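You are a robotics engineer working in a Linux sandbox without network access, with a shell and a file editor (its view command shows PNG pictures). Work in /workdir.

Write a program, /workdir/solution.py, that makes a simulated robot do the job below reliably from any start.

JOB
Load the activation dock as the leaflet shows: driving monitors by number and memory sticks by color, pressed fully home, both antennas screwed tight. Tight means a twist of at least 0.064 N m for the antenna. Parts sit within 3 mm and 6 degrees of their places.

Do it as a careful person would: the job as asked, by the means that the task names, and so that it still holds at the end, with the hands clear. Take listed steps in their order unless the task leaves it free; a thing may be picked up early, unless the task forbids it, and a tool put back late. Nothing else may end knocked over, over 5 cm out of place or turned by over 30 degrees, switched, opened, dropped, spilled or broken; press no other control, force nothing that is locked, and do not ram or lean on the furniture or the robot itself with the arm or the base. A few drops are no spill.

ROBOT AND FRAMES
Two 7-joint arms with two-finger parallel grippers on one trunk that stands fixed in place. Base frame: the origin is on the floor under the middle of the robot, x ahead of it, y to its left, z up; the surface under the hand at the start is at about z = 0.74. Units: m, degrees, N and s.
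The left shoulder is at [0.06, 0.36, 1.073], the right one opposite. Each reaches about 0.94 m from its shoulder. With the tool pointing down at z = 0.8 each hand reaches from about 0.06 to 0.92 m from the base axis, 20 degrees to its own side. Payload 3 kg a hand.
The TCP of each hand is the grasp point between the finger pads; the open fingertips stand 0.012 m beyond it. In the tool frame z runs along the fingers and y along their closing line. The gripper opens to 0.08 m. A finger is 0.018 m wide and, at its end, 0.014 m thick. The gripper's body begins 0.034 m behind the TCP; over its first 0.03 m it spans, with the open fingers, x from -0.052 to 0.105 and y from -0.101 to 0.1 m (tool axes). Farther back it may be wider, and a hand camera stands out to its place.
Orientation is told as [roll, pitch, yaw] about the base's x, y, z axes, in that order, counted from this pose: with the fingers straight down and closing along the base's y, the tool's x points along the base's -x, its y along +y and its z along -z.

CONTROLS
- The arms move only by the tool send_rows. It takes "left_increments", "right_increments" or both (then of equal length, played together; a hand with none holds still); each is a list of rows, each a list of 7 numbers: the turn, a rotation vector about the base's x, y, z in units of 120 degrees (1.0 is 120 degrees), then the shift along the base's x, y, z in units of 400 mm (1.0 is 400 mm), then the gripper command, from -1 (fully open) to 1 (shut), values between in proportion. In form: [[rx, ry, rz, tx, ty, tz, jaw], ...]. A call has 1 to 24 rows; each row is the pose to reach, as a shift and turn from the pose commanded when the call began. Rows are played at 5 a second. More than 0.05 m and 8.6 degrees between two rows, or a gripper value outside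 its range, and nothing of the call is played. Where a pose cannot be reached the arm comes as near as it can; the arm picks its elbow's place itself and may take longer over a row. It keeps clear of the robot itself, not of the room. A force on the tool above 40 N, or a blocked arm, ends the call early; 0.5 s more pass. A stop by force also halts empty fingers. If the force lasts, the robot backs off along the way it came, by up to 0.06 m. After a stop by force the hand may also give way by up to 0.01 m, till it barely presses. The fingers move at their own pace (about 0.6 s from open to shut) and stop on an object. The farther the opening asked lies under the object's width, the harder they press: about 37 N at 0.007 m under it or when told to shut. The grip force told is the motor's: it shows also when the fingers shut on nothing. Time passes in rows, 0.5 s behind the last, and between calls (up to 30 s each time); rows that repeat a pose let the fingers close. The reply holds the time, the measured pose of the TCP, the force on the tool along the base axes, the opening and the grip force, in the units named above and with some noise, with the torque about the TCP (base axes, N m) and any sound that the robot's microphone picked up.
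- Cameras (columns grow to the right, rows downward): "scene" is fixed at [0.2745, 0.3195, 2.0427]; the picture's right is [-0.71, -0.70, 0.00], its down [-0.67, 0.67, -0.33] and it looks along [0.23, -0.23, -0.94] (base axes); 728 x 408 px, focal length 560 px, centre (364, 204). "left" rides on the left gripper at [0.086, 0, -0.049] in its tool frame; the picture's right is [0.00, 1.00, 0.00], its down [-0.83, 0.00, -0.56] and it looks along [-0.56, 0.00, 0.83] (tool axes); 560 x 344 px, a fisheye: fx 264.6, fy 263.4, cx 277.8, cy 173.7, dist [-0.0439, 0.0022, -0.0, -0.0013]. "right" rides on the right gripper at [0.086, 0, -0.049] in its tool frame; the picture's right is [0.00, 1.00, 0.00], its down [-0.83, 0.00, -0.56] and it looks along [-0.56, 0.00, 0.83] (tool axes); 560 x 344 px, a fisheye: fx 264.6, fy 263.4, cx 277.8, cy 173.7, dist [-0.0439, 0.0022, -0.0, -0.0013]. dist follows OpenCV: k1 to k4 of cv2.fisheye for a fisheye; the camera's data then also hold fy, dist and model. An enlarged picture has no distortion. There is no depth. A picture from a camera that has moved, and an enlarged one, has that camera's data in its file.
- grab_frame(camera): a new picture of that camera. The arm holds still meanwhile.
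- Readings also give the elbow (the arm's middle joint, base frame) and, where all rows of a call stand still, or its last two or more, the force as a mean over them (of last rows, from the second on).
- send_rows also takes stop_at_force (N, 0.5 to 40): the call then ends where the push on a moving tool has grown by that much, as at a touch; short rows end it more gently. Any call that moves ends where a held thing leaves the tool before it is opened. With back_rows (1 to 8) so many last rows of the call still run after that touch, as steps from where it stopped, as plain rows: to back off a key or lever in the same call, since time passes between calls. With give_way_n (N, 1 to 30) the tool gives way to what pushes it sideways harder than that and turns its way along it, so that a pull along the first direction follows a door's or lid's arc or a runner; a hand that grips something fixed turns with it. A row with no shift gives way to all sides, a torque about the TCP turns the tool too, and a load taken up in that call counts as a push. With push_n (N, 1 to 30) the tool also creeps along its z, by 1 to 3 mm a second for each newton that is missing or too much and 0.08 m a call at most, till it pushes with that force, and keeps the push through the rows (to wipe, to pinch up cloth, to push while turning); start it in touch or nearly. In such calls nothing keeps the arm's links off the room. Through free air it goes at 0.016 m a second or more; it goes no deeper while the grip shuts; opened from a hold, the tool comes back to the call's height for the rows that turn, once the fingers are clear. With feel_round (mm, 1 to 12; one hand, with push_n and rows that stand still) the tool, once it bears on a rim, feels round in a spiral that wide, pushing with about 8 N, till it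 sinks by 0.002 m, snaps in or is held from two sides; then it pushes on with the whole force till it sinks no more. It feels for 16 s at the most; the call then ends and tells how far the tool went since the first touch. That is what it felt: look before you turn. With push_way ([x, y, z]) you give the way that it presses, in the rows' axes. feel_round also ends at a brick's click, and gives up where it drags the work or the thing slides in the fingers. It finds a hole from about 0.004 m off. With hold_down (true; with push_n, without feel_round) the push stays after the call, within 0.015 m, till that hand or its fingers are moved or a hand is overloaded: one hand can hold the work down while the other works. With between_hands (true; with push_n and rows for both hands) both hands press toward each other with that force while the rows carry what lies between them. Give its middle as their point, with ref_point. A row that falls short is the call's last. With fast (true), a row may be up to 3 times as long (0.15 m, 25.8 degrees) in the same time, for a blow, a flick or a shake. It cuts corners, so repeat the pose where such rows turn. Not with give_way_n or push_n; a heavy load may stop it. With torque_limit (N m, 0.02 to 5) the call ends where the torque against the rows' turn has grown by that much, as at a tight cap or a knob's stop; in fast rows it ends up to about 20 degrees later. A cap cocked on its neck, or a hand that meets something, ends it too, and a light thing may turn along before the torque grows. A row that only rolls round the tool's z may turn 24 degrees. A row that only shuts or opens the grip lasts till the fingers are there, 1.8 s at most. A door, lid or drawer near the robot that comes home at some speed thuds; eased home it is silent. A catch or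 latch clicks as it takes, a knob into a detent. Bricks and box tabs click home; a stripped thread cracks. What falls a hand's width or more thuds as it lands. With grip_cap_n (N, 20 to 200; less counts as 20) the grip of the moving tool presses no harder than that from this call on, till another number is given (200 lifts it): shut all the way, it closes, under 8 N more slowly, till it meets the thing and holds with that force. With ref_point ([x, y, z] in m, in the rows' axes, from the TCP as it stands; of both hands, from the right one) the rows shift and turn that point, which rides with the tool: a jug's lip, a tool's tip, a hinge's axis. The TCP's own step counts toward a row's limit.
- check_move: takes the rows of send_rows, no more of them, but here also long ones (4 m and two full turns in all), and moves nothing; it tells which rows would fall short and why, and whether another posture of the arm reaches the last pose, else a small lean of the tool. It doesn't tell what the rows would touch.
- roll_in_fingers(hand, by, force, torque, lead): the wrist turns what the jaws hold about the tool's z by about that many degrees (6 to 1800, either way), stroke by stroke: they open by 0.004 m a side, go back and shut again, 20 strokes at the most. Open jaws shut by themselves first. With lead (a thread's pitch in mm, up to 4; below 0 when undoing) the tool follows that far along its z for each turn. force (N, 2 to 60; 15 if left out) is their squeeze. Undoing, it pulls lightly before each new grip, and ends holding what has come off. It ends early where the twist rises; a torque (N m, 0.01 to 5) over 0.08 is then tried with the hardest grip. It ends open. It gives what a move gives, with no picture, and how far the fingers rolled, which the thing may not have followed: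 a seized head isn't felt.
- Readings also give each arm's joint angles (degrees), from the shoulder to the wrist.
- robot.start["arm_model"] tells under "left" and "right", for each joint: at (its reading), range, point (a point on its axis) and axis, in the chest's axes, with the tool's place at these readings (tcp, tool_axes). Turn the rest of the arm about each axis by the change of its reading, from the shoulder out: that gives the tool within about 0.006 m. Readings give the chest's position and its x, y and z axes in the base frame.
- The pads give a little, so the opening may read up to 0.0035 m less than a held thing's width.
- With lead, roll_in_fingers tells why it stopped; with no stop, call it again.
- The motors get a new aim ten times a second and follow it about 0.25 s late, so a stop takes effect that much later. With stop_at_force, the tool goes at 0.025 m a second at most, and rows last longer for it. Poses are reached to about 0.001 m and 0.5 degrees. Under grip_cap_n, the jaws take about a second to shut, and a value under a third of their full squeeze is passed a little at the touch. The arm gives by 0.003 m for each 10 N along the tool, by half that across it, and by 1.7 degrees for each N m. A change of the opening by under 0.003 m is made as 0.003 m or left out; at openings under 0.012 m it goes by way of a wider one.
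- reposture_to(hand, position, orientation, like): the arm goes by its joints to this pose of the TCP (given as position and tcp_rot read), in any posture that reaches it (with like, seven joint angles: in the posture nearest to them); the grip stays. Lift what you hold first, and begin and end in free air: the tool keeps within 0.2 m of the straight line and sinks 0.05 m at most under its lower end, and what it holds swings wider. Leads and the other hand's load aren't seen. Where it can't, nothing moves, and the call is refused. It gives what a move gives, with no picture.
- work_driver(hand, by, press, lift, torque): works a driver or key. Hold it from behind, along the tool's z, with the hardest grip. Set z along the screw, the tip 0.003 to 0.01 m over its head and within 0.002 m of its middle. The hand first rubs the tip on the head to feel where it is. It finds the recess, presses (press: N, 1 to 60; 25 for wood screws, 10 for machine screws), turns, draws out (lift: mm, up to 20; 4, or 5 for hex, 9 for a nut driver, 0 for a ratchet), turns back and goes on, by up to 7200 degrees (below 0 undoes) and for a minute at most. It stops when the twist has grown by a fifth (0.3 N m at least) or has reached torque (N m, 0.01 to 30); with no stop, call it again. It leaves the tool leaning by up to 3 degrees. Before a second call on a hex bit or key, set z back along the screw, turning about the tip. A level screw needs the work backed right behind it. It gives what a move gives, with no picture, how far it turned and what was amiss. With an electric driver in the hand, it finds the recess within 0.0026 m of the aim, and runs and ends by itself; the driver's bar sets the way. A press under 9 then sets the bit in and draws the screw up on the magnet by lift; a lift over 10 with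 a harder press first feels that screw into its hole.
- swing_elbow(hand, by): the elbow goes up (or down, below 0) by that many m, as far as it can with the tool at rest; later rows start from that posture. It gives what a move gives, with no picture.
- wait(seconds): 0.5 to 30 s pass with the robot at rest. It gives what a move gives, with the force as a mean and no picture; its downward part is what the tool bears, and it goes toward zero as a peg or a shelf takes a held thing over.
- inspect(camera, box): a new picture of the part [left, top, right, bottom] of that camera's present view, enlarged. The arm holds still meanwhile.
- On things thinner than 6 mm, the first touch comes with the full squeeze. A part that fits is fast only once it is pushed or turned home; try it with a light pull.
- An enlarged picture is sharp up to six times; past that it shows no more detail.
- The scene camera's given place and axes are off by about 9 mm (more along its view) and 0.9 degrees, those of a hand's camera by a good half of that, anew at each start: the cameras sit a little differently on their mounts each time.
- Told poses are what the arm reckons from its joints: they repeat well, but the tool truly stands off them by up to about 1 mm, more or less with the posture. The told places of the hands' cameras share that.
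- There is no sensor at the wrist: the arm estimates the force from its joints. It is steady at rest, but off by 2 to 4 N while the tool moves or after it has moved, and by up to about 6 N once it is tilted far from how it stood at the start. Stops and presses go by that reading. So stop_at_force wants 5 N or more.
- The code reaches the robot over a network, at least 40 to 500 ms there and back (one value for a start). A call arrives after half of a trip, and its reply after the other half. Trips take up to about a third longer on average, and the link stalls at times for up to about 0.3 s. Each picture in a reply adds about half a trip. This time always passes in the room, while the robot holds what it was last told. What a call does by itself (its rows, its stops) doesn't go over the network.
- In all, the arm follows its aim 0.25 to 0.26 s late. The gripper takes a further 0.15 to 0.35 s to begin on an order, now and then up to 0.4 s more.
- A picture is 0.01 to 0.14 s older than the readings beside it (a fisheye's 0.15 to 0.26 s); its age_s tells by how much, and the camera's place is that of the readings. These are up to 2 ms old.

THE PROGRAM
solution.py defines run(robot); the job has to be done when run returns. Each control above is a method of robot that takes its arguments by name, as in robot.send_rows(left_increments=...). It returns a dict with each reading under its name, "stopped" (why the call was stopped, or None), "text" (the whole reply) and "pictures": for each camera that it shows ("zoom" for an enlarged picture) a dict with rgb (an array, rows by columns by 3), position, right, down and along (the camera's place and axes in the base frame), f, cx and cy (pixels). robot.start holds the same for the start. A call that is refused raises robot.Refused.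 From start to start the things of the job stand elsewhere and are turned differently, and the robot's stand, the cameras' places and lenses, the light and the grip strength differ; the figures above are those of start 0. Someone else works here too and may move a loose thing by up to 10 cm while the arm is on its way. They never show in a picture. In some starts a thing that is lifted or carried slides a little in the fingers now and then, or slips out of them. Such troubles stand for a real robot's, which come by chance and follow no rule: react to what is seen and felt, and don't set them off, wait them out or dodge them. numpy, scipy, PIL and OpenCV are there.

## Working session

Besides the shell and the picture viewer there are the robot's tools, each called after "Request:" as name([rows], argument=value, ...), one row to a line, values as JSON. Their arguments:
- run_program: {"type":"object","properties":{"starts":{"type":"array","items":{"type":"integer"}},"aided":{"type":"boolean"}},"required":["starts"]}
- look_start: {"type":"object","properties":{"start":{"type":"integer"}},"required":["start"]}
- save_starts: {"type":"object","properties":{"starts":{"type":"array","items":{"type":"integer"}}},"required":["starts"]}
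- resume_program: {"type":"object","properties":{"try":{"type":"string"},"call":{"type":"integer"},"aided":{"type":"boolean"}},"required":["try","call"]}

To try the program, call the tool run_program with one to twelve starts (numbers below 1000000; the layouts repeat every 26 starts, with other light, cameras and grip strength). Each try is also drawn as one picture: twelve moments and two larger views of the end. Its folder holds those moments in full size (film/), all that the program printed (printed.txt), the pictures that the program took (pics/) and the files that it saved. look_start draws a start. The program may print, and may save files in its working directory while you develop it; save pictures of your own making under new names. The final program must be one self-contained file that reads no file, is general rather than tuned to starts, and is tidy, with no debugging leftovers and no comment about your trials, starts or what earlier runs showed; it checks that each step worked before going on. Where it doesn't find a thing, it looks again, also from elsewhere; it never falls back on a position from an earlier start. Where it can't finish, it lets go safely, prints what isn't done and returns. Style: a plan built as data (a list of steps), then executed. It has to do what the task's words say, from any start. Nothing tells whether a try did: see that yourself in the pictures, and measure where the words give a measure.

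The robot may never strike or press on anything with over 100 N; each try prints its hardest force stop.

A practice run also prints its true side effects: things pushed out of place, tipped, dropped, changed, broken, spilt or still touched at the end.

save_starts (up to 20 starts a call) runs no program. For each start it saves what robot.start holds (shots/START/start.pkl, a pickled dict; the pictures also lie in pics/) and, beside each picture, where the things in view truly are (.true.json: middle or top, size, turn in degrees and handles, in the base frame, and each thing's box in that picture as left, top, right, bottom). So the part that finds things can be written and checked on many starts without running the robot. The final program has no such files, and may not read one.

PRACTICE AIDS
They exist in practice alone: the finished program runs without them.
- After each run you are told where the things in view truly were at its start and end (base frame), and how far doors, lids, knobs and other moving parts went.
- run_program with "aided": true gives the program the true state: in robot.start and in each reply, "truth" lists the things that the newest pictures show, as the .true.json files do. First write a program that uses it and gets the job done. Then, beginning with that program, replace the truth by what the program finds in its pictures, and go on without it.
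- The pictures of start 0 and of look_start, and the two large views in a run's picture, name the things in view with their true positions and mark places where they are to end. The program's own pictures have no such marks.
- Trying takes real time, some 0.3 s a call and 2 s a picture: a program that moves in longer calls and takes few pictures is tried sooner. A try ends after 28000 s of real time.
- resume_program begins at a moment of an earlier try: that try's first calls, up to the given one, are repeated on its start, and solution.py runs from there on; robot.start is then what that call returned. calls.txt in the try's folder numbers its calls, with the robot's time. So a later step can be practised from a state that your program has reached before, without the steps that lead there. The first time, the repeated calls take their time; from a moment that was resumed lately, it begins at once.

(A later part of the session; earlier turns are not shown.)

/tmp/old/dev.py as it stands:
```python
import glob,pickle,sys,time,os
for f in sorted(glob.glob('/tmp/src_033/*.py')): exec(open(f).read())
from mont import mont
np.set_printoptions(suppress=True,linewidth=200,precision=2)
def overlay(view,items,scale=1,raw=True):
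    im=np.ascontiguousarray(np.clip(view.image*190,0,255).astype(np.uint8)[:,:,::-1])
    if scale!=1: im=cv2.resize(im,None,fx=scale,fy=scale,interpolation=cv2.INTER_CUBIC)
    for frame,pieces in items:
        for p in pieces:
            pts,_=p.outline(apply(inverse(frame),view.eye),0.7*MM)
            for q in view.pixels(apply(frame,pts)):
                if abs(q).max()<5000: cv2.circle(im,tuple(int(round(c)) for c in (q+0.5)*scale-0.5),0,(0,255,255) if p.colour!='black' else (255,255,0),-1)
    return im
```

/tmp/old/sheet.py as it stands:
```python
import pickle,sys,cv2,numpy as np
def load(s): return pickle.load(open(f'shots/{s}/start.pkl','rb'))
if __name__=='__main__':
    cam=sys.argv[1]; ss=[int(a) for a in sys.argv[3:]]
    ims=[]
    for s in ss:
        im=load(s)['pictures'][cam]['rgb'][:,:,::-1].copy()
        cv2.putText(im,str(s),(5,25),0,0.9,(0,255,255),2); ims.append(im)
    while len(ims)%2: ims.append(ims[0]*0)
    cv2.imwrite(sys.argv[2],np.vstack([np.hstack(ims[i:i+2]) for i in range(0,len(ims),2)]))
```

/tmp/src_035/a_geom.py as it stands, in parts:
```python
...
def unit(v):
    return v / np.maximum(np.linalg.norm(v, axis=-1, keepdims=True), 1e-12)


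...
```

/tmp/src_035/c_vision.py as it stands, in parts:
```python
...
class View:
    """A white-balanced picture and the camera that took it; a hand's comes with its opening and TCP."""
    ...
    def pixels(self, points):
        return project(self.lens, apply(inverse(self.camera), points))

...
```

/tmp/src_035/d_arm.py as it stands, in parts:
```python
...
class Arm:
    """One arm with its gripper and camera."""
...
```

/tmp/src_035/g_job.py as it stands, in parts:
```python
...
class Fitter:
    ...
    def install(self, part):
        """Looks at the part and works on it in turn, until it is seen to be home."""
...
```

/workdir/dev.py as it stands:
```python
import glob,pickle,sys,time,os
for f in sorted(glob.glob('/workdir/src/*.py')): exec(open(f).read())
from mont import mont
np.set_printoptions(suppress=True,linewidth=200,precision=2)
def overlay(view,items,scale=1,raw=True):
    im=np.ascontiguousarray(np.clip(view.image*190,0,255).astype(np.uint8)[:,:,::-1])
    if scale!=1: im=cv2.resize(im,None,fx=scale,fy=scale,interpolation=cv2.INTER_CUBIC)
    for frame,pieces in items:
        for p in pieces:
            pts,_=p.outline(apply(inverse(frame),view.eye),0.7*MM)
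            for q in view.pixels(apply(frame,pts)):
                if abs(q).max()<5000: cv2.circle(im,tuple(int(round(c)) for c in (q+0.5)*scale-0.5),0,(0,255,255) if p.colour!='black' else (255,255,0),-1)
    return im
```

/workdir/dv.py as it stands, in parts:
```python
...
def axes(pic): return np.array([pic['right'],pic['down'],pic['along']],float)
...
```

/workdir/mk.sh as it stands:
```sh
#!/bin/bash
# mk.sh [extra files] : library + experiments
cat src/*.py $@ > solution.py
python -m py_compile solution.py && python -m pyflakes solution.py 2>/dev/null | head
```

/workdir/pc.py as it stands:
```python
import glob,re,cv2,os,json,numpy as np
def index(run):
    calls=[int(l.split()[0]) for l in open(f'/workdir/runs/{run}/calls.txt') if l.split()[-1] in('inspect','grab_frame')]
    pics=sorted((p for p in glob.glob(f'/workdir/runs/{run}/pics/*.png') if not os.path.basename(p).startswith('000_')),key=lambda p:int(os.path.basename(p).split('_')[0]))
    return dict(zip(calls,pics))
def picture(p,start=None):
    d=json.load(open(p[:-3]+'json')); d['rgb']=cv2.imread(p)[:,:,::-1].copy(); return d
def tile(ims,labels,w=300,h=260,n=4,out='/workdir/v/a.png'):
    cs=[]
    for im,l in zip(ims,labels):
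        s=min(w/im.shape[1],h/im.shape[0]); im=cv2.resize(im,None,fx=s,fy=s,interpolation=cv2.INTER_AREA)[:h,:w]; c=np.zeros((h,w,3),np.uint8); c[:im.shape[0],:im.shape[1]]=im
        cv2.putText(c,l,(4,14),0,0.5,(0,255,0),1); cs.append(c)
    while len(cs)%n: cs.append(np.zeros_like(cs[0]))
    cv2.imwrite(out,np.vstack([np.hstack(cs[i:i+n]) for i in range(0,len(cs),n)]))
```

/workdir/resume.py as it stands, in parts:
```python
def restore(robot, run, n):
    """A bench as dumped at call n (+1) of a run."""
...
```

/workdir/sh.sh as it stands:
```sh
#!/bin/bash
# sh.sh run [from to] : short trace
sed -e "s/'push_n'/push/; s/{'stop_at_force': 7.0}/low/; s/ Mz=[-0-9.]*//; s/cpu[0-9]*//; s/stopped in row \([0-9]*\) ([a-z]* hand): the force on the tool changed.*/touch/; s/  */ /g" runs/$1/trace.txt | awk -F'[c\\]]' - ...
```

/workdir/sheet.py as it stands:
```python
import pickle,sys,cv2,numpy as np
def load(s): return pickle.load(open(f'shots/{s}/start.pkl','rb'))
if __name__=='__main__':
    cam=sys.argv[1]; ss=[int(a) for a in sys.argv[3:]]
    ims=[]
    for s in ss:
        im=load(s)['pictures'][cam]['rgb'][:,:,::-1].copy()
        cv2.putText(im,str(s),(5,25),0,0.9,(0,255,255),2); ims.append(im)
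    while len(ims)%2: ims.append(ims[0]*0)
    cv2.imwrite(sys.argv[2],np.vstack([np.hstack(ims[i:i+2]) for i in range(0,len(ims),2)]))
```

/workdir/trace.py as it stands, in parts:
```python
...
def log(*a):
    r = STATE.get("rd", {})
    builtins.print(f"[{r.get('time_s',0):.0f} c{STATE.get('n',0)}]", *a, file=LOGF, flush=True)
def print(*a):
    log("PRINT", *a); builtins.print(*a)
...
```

View /workdir/v/a.png

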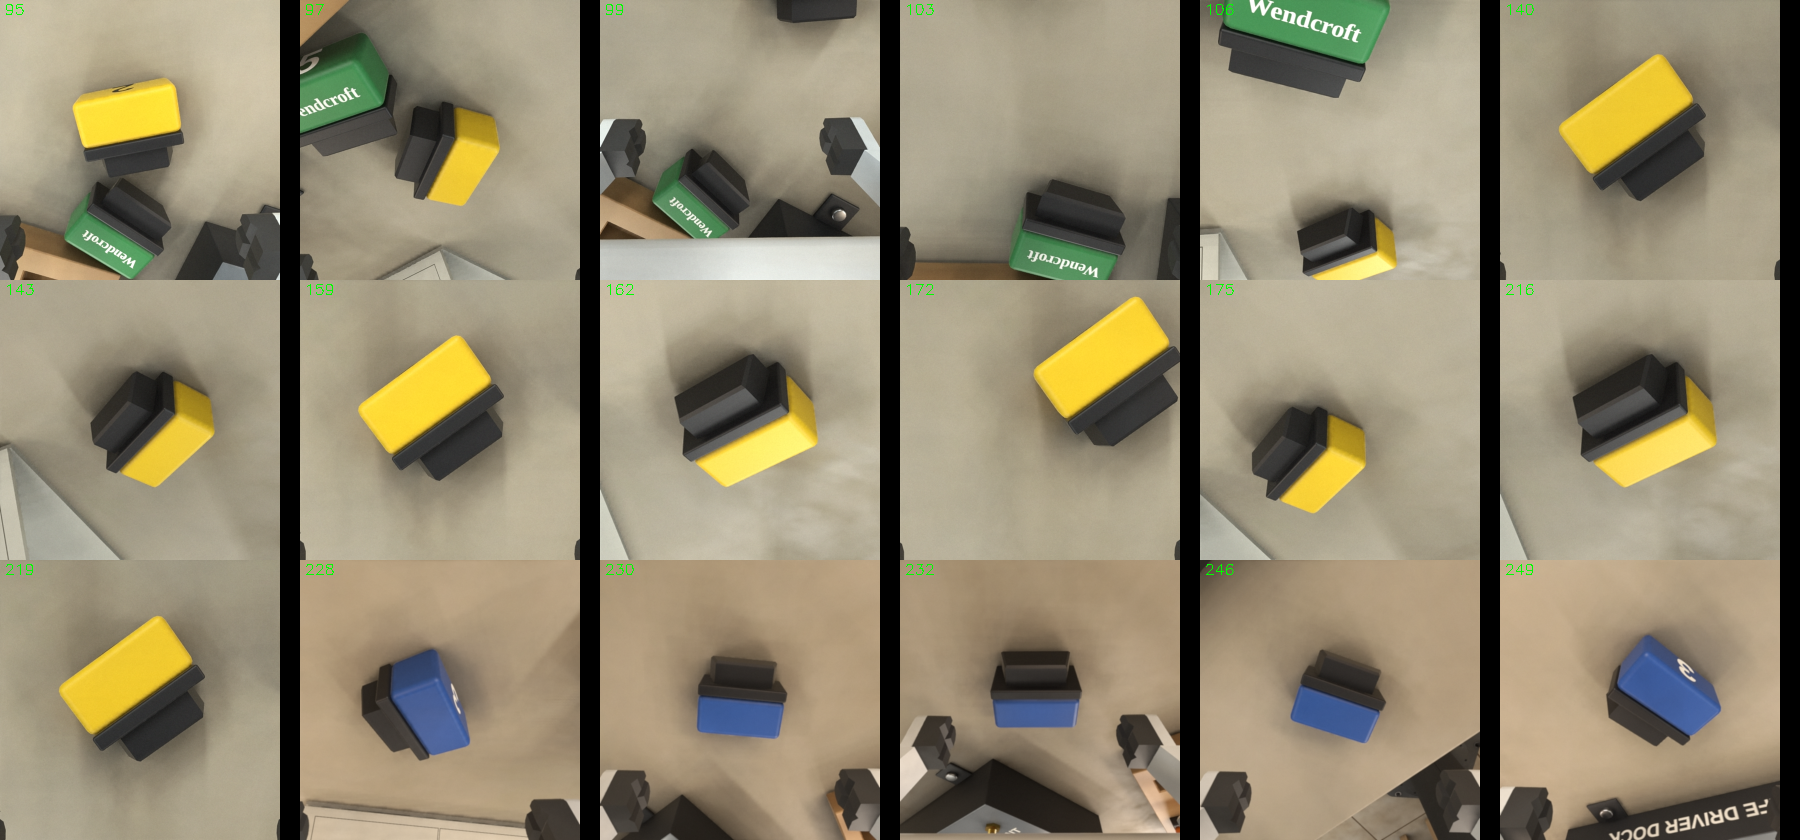

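```bash
cd /workdir && cat resume.py; echo ----; cat body.py; ls runs/037_start176/*.pkl | head -30 | tr '\n' ' '; python -c "
from pc import *
I=index('036_start176')
T={int(l.split()[0]):l.split()[1] for l in open('runs/036_start176/calls.txt')}
ks=[k for k in I if 560<k<760 and 'zoom' in I[k]]
tile([cv2.imread(I[k]) for k in ks],[f'{k} {T[k]}' for k in ks],w=190,h=180,n=9)
"
```

```text
def restore(robot, run, n):
    """A bench as dumped at call n (+1) of a run."""
    st = pickle.load(open(f"/workdir/runs/{run}/state_{n}.pkl", "rb"))
    start = pickle.load(open("/workdir/shots/0/start.pkl", "rb"))
    if "lens" in st["arms"][0]: start = {**start, "pictures": {s: a.pop("lens") for s, a in zip(("left", "right"), st["arms"])}}
    class Fake: pass
    fake = Fake(); fake.start = start
    b = Bench(fake, make_parts()); b.robot = robot
    for a, d in zip(b.arms, st["arms"]): a.robot = robot; a.__dict__.update(d)
    b.dock = st["dock"]; b.active = {a.side: a for a in b.arms}.get(st["active"])
    fx = st["fixtures"]
    if not isinstance(fx, dict): fx = dict(zip(("dock", "leaflet", "left holder", "right holder"), [f for f, _ in fx]))
    b.fixtures = {k: (f, DOCK_SHAPE + DOCK_PRINT if k == "dock" else LEAFLET_SHAPE if k == "leaflet" else HOLDER_SHAPE) for k, f in fx.items()}
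    b.surveys = st.get("surveys", 1)
    for p, t in zip(b.parts, st.get("tight", [])): p.tight = t
    for p, f, d in zip(b.parts, st["poses"], st["done"]):
        p.pose = f; p.home = b.dock @ pose(np.array(p.slot) * MM)
        if d: b.done.add(p)
    STATE["n"] = n + 1
    b.arms[0].call("wait", seconds=0.5)
    return b, Fitter(b)
----

def run(robot):
    b, f = restore(robot, "026_start89", 280); b.active = b.arms[1]; STATE["n"] = 321
    p = b.parts[3]
    try: f.install(p)
    except Exception: log(traceback.format_exc()); raise
    log("END", p in b.done)
runs/037_start176/grip_141.pkl runs/037_start176/grip_221.pkl runs/037_start176/grip_273.pkl runs/037_start176/grip_327.pkl runs/037_start176/grip_355.pkl runs/037_start176/grip_385.pkl runs/037_start176/grip_419.pkl runs/037_start176/grip_455.pkl runs/037_start176/grip_512.pkl runs/037_start176/grip_70.pkl runs/037_start176/state_112.pkl runs/037_start176/state_129.pkl runs/037_start176/state_164.pkl runs/037_start176/state_168.pkl runs/037_start176/state_187.pkl runs/037_start176/state_210.pkl runs/037_start176/state_236.pkl runs/037_start176/state_242.pkl runs/037_start176/state_264.pkl runs/037_start176/state_291.pkl runs/037_start176/state_295.pkl runs/037_start176/state_314.pkl runs/037_start176/state_342.pkl runs/037_start176/state_346.pkl runs/037_start176/state_370.pkl runs/037_start176/state_374.pkl runs/037_start176/state_401.pkl runs/037_start176/state_408.pkl runs/037_start176/state_42.pkl runs/037_start176/state_440.pkl 
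```

View /workdir/v/a.png

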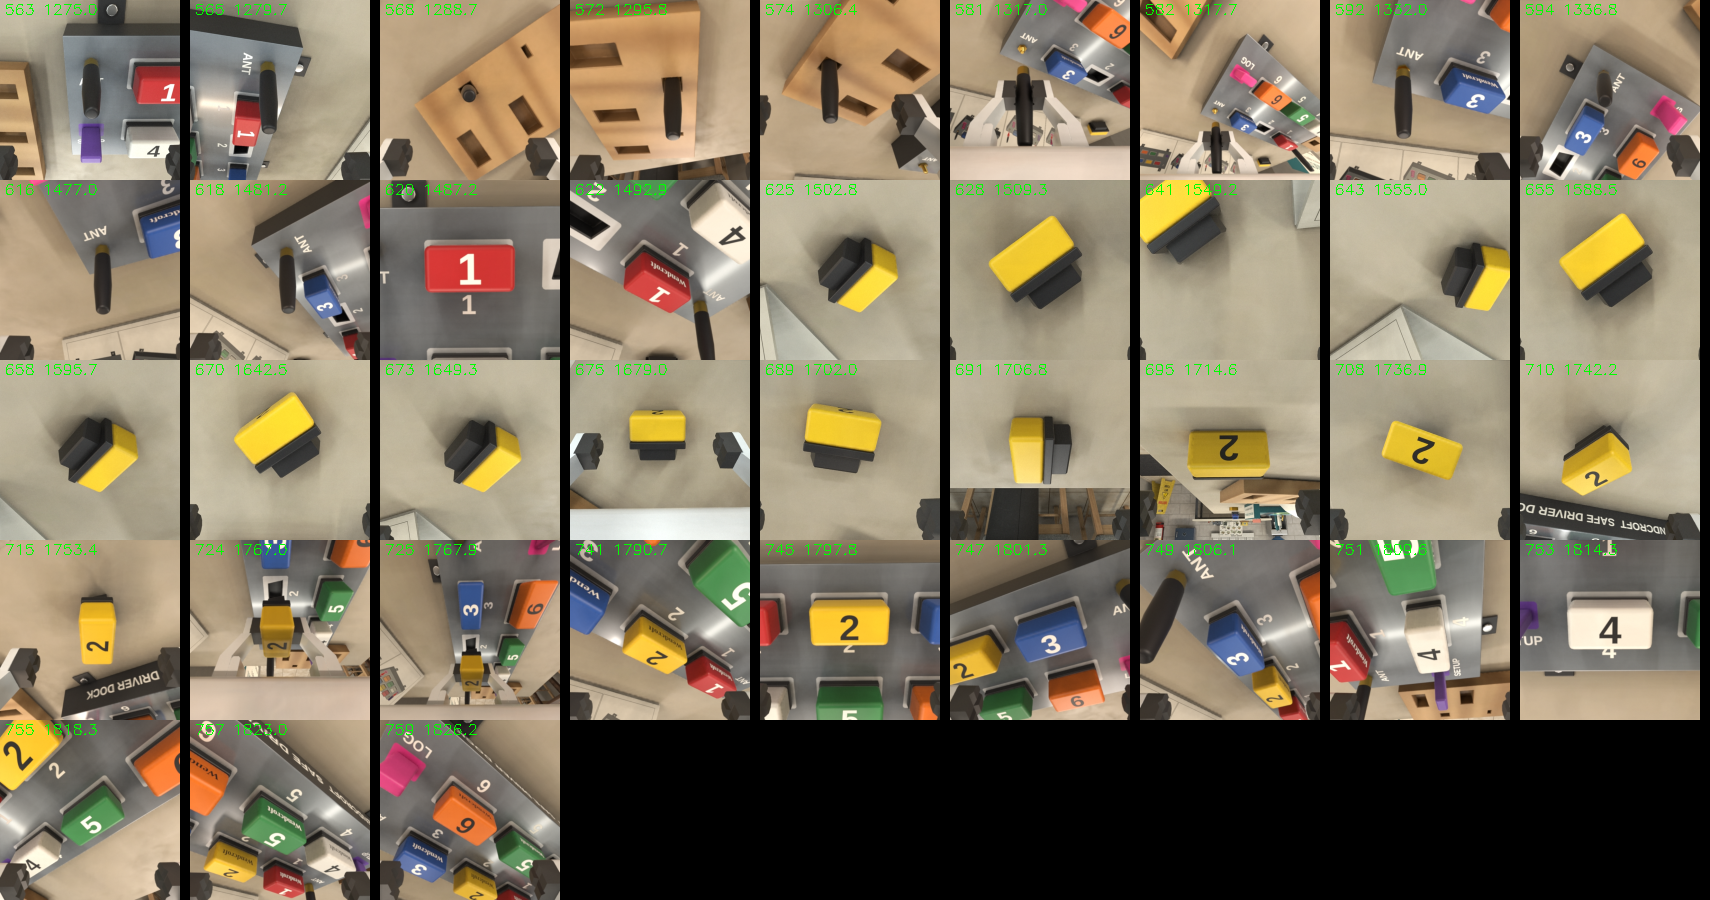

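```bash
cd /workdir && ls runs/037_start176/state_*.pkl | sed 's/.*state_//; s/.pkl//' | sort -n | head -5 | tr '\n' ' '; cat > body.py <<'E'

def run(robot):
    b, f = restore(robot, "037_start176", 93 if False else STATE_N); b.active = b.arms[0]; STATE["n"] = 105
    p = b.parts[1]
    try: f.install(p)
    except Exception: log(traceback.format_exc()); raise
    log("END", p in b.done)
E
grep -E "examine monitor [12]" runs/037_start176/trace.txt | head -5 | cut -c1-150; sed -n 96,110p runs/036_start176/calls.txt
```

```text
42 59 91 95 112 [91 c42] examine monitor 1 r a=0.94 [551.3 -17.5 752.3] err=[-0.7  0.5  0.3] tilt=90.0/90 misfit=[229.  -29.7 157.5] cpu1
[126 c59] examine monitor 1 r a=0.92 [562.5  -4.1 759.9] err=[-0.5 -0.1 -0.1] tilt=0.0/0 misfit=[213.9 -22.1  90.2] cpu1
[184 c91] examine monitor 1 l a=0.69 [764.5  64.7 782.8] err=[-0.5 -0.3 -0.2] tilt=0.0/2 misfit=[0.5 0.8 0. ] cpu1
[195 c95] examine monitor 2 l a=0.86 [842.  207.2 752.7] err=[-0.   0.2  0.7] tilt=90.0/90 misfit=[225.6 -29.3 158.1] cpu1
[250 c112] examine monitor 2 l a=0.98 [543.  -66.6 752.5] err=[-1.  -0.6  0.5] tilt=90.0/90 misfit=[230.5 -29.5 120.1] cpu1
96 188.9 s send_rows
97 189.1 s inspect
98 220.4 s send_rows
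99 220.5 s inspect
100 221.5 s send_rows
101 223.0 s send_rows
102 225.8 s send_rows
103 225.9 s inspect
104 231.6 s send_rows
105 233.2 s send_rows
106 233.3 s inspect
107 235.8 s send_rows
108 236.9 s send_rows
109 240.0 s send_rows
110 240.9 s send_rows
```

```bash
cd /workdir && cat > body.py <<'E'

def run(robot):
    b, f = restore(robot, "037_start176", 95); b.active = b.arms[0]; STATE["n"] = 106
    p = b.parts[1]
    try: f.install(p)
    except Exception: log(traceback.format_exc()); raise
    log("END", p in b.done)
E
./mk.sh trace.py resume.py body.py
```

```text
(no output)
```

Request:
resume_program(try="036_start176", call=106, aided=true)

```text
start 176: the program ran to its end; ended at 548 s after 135 calls; force stops 0; side effects: none; picture: runs/038_start176/film.png
truly, at the start (base frame, m): driving monitor middle [0.552, -0.018, 0.752], turned 58.0 degrees; driving monitor middle [0.842, 0.207, 0.752], turned 121.0 degrees; driving monitor middle [0.832, -0.237, 0.752], turned -136.0 degrees; driving monitor middle [0.576, 0.117, 0.752], turned -167.0 degrees; driving monitor middle [0.79, 0.194, 0.752], turned 72.0 degrees; driving monitor middle [0.64, -0.238, 0.768], turned -106.0 degrees; memory stick middle [0.591, -0.281, 0.773], turned -106.0 degrees; memory stick middle [0.64, 0.274, 0.773], turned -92.0 degrees; antenna middle [0.658, -0.301, 0.778], turned -106.0 degrees; antenna middle [0.71, 0.272, 0.778], turned -92.0 degrees; plug-in holder middle [0.674, 0.24, 0.75], turned -92.0 degrees; plug-in holder middle [0.634, -0.259, 0.75], turned -106.0 degrees; display sign middle [0.61, -0.495, 0.76], turned -96.0 degrees
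truly, at the end (base frame, m): driving monitor middle [0.766, 0.065, 0.782], turned -90.0 degrees; driving monitor middle [0.925, 0.211, 0.752], turned 126.0 degrees; driving monitor middle [0.832, -0.237, 0.752], turned -136.0 degrees; driving monitor middle [0.576, 0.117, 0.752], turned -167.0 degrees; driving monitor middle [0.79, 0.194, 0.752], turned 72.0 degrees; driving monitor middle [0.64, -0.238, 0.768], turned -106.0 degrees; memory stick middle [0.591, -0.281, 0.773], turned -106.0 degrees; memory stick middle [0.64, 0.274, 0.773], turned -92.0 degrees; antenna middle [0.658, -0.301, 0.778], turned -106.0 degrees; antenna middle [0.711, 0.273, 0.778], turned -84.0 degrees; plug-in holder middle [0.674, 0.241, 0.75], turned -92.0 degrees; leaflet middle [1.037, -0.061, 0.873], turned -85.0 degrees; display sign middle [0.61, -0.495, 0.76], turned -96.0 degrees; foot ring middle [0.57, -0.635, 0.745], turned -90.0 degrees; plug-in holder middle [0.634, -0.259, 0.75], turned -106.0 degrees; umbrella canopy middle [0.76, -0.48, 0.768], turned -90.0 degrees
the monitor 2 is not where it was
the left hand met something on its way down
send_rows was refused: row 4 steps farther than a row can; nothing moved
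the left hand met something on its way down
send_rows was refused: row 4 steps farther than a row can; nothing moved
the left arm stopped (stopped in row 1 (left hand): the arm was blocked (forearm on something outside); the commanded pose is now the measured one)
the left arm stopped (stopped in row 2 (left hand): the arm was blocked (forearm on something outside); the commanded pose is now the measured one)
the left hand met something on its way down
```

```bash
cd /workdir && W=230 ./sh.sh 038_start176 106 999
```

```text
[244 c111] PRINT the monitor 2 is not where it was
[289 c134] hop r p=[641.5 -64.7 983.9] ang=[75.2 5. -0.1] F=[-0.9 -0.9 -1.5] w=79.9 dq [-1. -0. 1. 0. -0. -0. 0.]
[302 c142] survey fix4 monitor 2:[926, 209, 750]l86 monitor 3:[832, -237, 751]l91 monitor 4:[575, 117, 752]l87 monitor 5:[789, 195, 750]l92 monitor 6:[639, -239, 768]l2 ple stick:[590, -282, 772]l0 ink stick:[639, 275, 771]l1 t an
[325 c146] hop l p=[887.2 208.8 900.3] ang=[-179.9 27.9 0.1] F=[0.7 0.6 0.6] w=79.9 dq [-0. 0. 0. 0. -0. 0. 0.]
[326 c148] examine monitor 2 l a=0.97 [925.7 208.8 752.2] err=[-0.3 -0.2 0.2] tilt=90.0/90 misfit=[267.3 -29.8 155.1] 
[326 c148] choose l c=36.2 w=0/0 pick=[-165. 48.] place=[-165. 48.] goal=[912.6 235.8 752.2] at=[-8.4 30.2 -2.9] 
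[342 c151] hop l p=[820.8 221.2 900.5] ang=[-165. -0.1 0.2] F=[ 0.6 0.4 -0.1] w=0.0 dq [-2. 0. 3. -0. -2. 0. 1.]
[349 c156] l low p=[928.3 200.5 780.9] ang=[-165. 48. 14.9] F=[1.5 0.8 3.2] w=0.0 touch
[351 c157] l {push: 9} p=[921.5 224.7 785.7] ang=[-164.5 49.3 15.8] F=[ 0.8 -0.6 -0.3] w=0.0 stopped in row 6 (left hand): the arm was blocked (forearm on somethin 
[351 c157] ease rest=[ 1. -1.5 -0.5] p=[921.5 224.7 785.7] ang=[-164.5 49.3 15.8] F=[ 0.8 -0.6 -0.3] w=0.0 
[365 c164] examine monitor 2 l a=0.97 [924.6 210.8 752.2] err=[-0.4 -0.2 0.2] tilt=90.0/90 misfit=[268.2 -29.8 155. ] 
[365 c164] choose l c=36.2 w=0/0 pick=[-165. 48.] place=[-165. 48.] goal=[916.4 239.6 752.2] at=[-8.4 30.2 -2.9] 
[389 c171] l low p=[929.4 201.8 788. ] ang=[-164.4 48.8 15.5] F=[ 0.7 0.1 -1.9] w=0.0 
[389 c171] PRINT the left hand met something on its way down
[392 c174] REFUSED send_rows was refused: row 4 steps farther than a row can; nothing moved
[392 c174] PRINT send_rows was refused: row 4 steps farther than a row can; nothing moved
[406 c182] examine monitor 2 l a=0.94 [924.7 210.6 751.9] err=[-0.3 -0.4 -0.1] tilt=90.0/90 misfit=[268.1 -30.1 155. ] 
[406 c182] choose l c=36.2 w=0/0 pick=[-165. 48.] place=[-165. 48.] goal=[916.5 239.5 751.9] at=[-8.4 30.2 -2.9] 
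[428 c189] l low p=[930.9 200.7 791.7] ang=[-164.9 48.7 15.5] F=[ 1.2 -0.3 0.3] w=0.0 
[428 c189] PRINT the left hand met something on its way down
[431 c192] REFUSED send_rows was refused: row 4 steps farther than a row can; nothing moved
[431 c192] PRINT send_rows was refused: row 4 steps farther than a row can; nothing moved
[444 c200] examine monitor 2 l a=0.97 [924.8 210.5 752. ] err=[-0.2 -0.5 -0. ] tilt=90.0/90 misfit=[268.1 -30. 155. ] 
[444 c200] choose l c=36.3 w=0/0 pick=[-165. 48.] place=[-165. 48.] goal=[916.6 239.4 752. ] at=[-8.4 30.2 -2.9] 
[466 c206] l low p=[927.1 202.1 797.9] ang=[-165.3 48.3 14.8] F=[ 1.4 -0.1 1.3] w=0.0 stopped in row 1 (left hand): the arm was blocked (forearm on somethin 
[466 c206] PRINT the left arm stopped (stopped in row 1 (left hand): the arm was blocked (forearm on something outside); the commanded pose is now the measured one)
[474 c210] hop l p=[886.7 211. 900.6] ang=[-179.9 28.1 -0.1] F=[ 1.1 -0.8 -1.4] w=7.9 dq [-0. -0. 0. 0. -0. -0. 0.]
[484 c216] examine monitor 2 l a=0.96 [924.8 210.9 752.3] err=[-0.2 -0.1 0.3] tilt=90.0/90 misfit=[268.5 -29.7 155. ] 
[484 c216] choose l c=36.2 w=0/0 pick=[-165. 48.] place=[-165. 48.] goal=[916.6 239.8 752.3] at=[-8.4 30.2 -2.9] 
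[508 c223] l low p=[927.3 202.4 782.1] ang=[-165.2 47.9 14.8] F=[ 0.7 -1.3 -0.5] w=0.0 stopped in row 2 (left hand): the arm was blocked (forearm on somethin 
[508 c223] PRINT the left arm stopped (stopped in row 2 (left hand): the arm was blocked (forearm on something outside); the commanded pose is now the measured one)
[522 c231] examine monitor 2 l a=0.97 [924.6 210.8 752.3] err=[-0.4 -0.2 0.3] tilt=90.0/90 misfit=[268.3 -29.7 155. ] 
[522 c231] choose l c=36.2 w=0/0 pick=[-165. 48.] place=[-165. 48.] goal=[916.4 239.7 752.3] at=[-8.4 30.2 -2.9] 
[545 c238] l low p=[930.2 201.1 792.1] ang=[-164.6 49.1 15.6] F=[ 1.5 1.4 -1.5] w=0.0 
[545 c238] PRINT the left hand met something on its way down
[548 c240] END False
```

View /workdir/runs/038_start176/film.png

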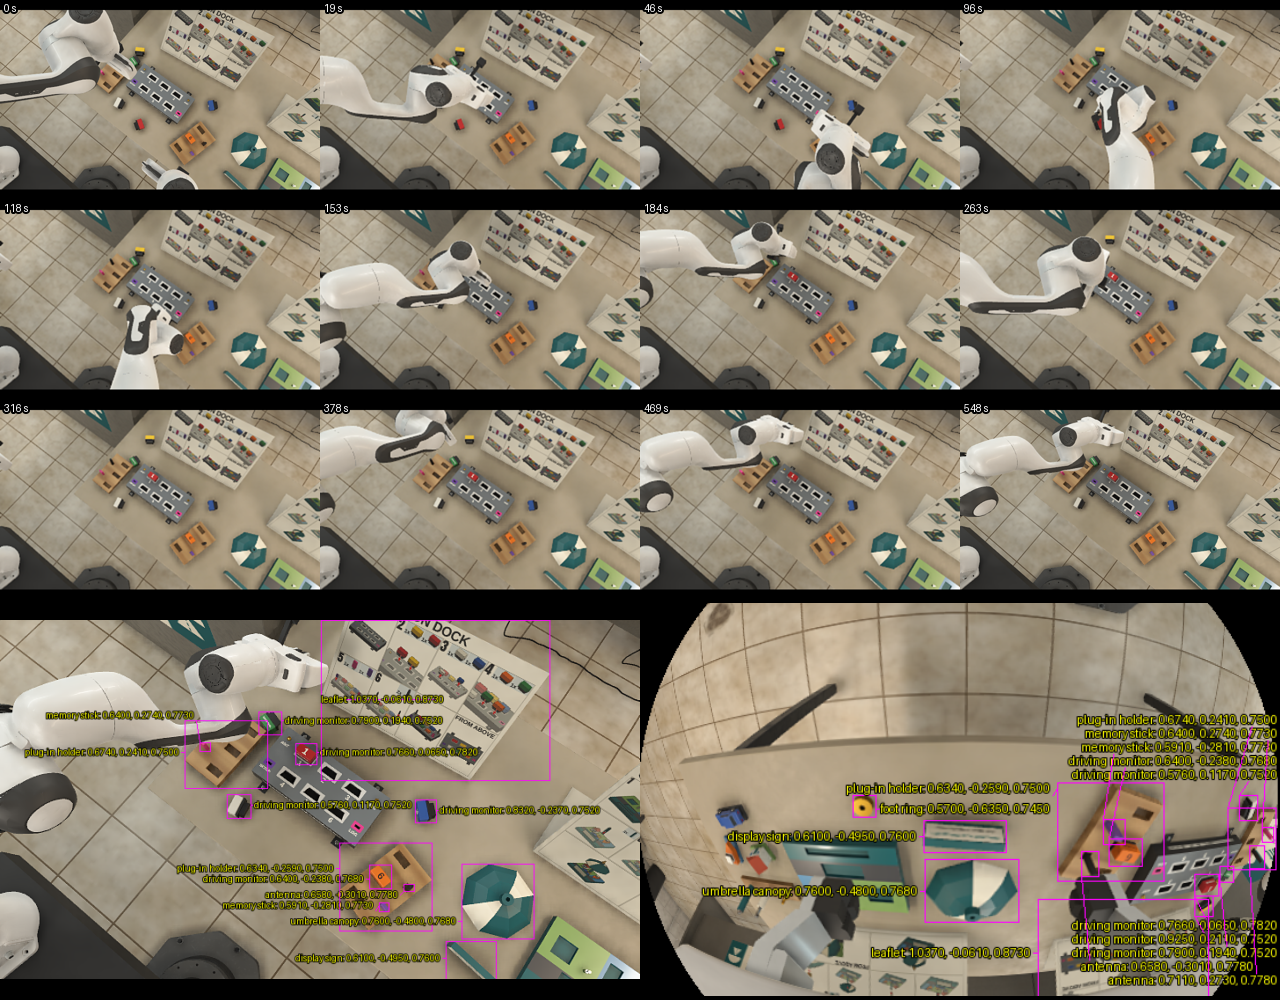

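```bash
cd /workdir && grep -l "blocked" runs/*/trace.txt | tr '\n' ' '; echo; grep -h "blocked" runs/0[23]*/trace.txt | grep -v PRINT | cut -c1-200 | head; cat > t65.py <<'E'
from dev import *
from sheet import load
from pc import tile
import glob
class Fake: pass
ims=[];ls=[]
for s in (0,1,2,3,4,5):
    r=Fake(); r.start=load(s); v=View(r.start['pictures']['scene']); im=cv2.resize(r.start['pictures']['scene']['rgb'][:,:,::-1],None,fx=2,fy=2)
    for side in ('left','right'):
        a=Arm(r,side,dict(r.start)); c=a.chain
        W=c.points[5]; fa=unit(c.axes[4]); fa=fa*np.sign(fa@(W-c.points[3])); span=W-a.shoulder; h=c.axes[5]*np.sign(c.axes[5]@np.cross(Z,span))
        if s==0: print(side,c.points.round(3),c.axes.round(2),sep='\n')
        W=c.points[4]+fa*((W-c.points[4])@fa)
        for y,col in ((0.13,(0,0,255)),(-0.13,(255,0,0)),(0,(0,255,0)),(0.055,(0,0,255)),(-0.055,(255,0,0))):
            for z in (0,-0.1,-0.2,-0.26):
                p=v.pixels((W+y*h+z*fa)[None])[0]*2; cv2.circle(im,tuple(np.int32(p)),4,col,-1)
    ims.append(im); ls.append(str(s))
tile(ims,ls,w=900,h=505,n=2)
E
./mk.sh; python t65.py
```

```text
runs/038_start176/trace.txt 
[351 c157]       l {'push_n': 9} p=[921.5 224.7 785.7] ang=[-164.5   49.3   15.8] F=[ 0.8 -0.6 -0.3] Mz=0.050 w=0.0 stopped in row 6 (left hand): the arm was blocked (forearm on somethin 
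[466 c206]       l {'stop_at_force': 7.0} p=[927.1 202.1 797.9] ang=[-165.3   48.3   14.8] F=[ 1.4 -0.1  1.3] Mz=0.060 w=0.0 stopped in row 1 (left hand): the arm was blocked (forearm on somethin 
[508 c223]       l {'stop_at_force': 7.0} p=[927.3 202.4 782.1] ang=[-165.2   47.9   14.8] F=[ 0.7 -1.3 -0.5] Mz=0.210 w=0.0 stopped in row 2 (left hand): the arm was blocked (forearm on somethin 
left
[[0.06 0.36 1.07]
 [0.06 0.36 1.07]
 [0.06 0.36 1.39]
 [0.14 0.33 1.39]
 [0.5  0.2  1.29]
 [0.5  0.2  1.29]
 [0.58 0.17 1.19]]
[[ 0.    0.   -1.  ]
 [ 0.26  0.96  0.  ]
 [ 0.   -0.   -1.  ]
 [ 0.34  0.94  0.  ]
 [-0.85  0.3   0.44]
 [ 0.34  0.94 -0.  ]
 [ 0.    0.    1.  ]]
right
[[ 0.06 -0.36  1.07]
 [ 0.06 -0.36  1.07]
 [ 0.06 -0.36  1.39]
 [ 0.14 -0.35  1.39]
 [ 0.5  -0.32  1.24]
 [ 0.5  -0.32  1.24]
 [ 0.58 -0.31  1.13]]
[[ 0.    0.    1.  ]
 [-0.07  1.    0.  ]
 [-0.01 -0.    1.  ]
 [-0.09  1.   -0.  ]
 [ 0.81  0.08 -0.57]
 [-0.09  1.    0.  ]
 [ 0.    0.   -1.  ]]
```

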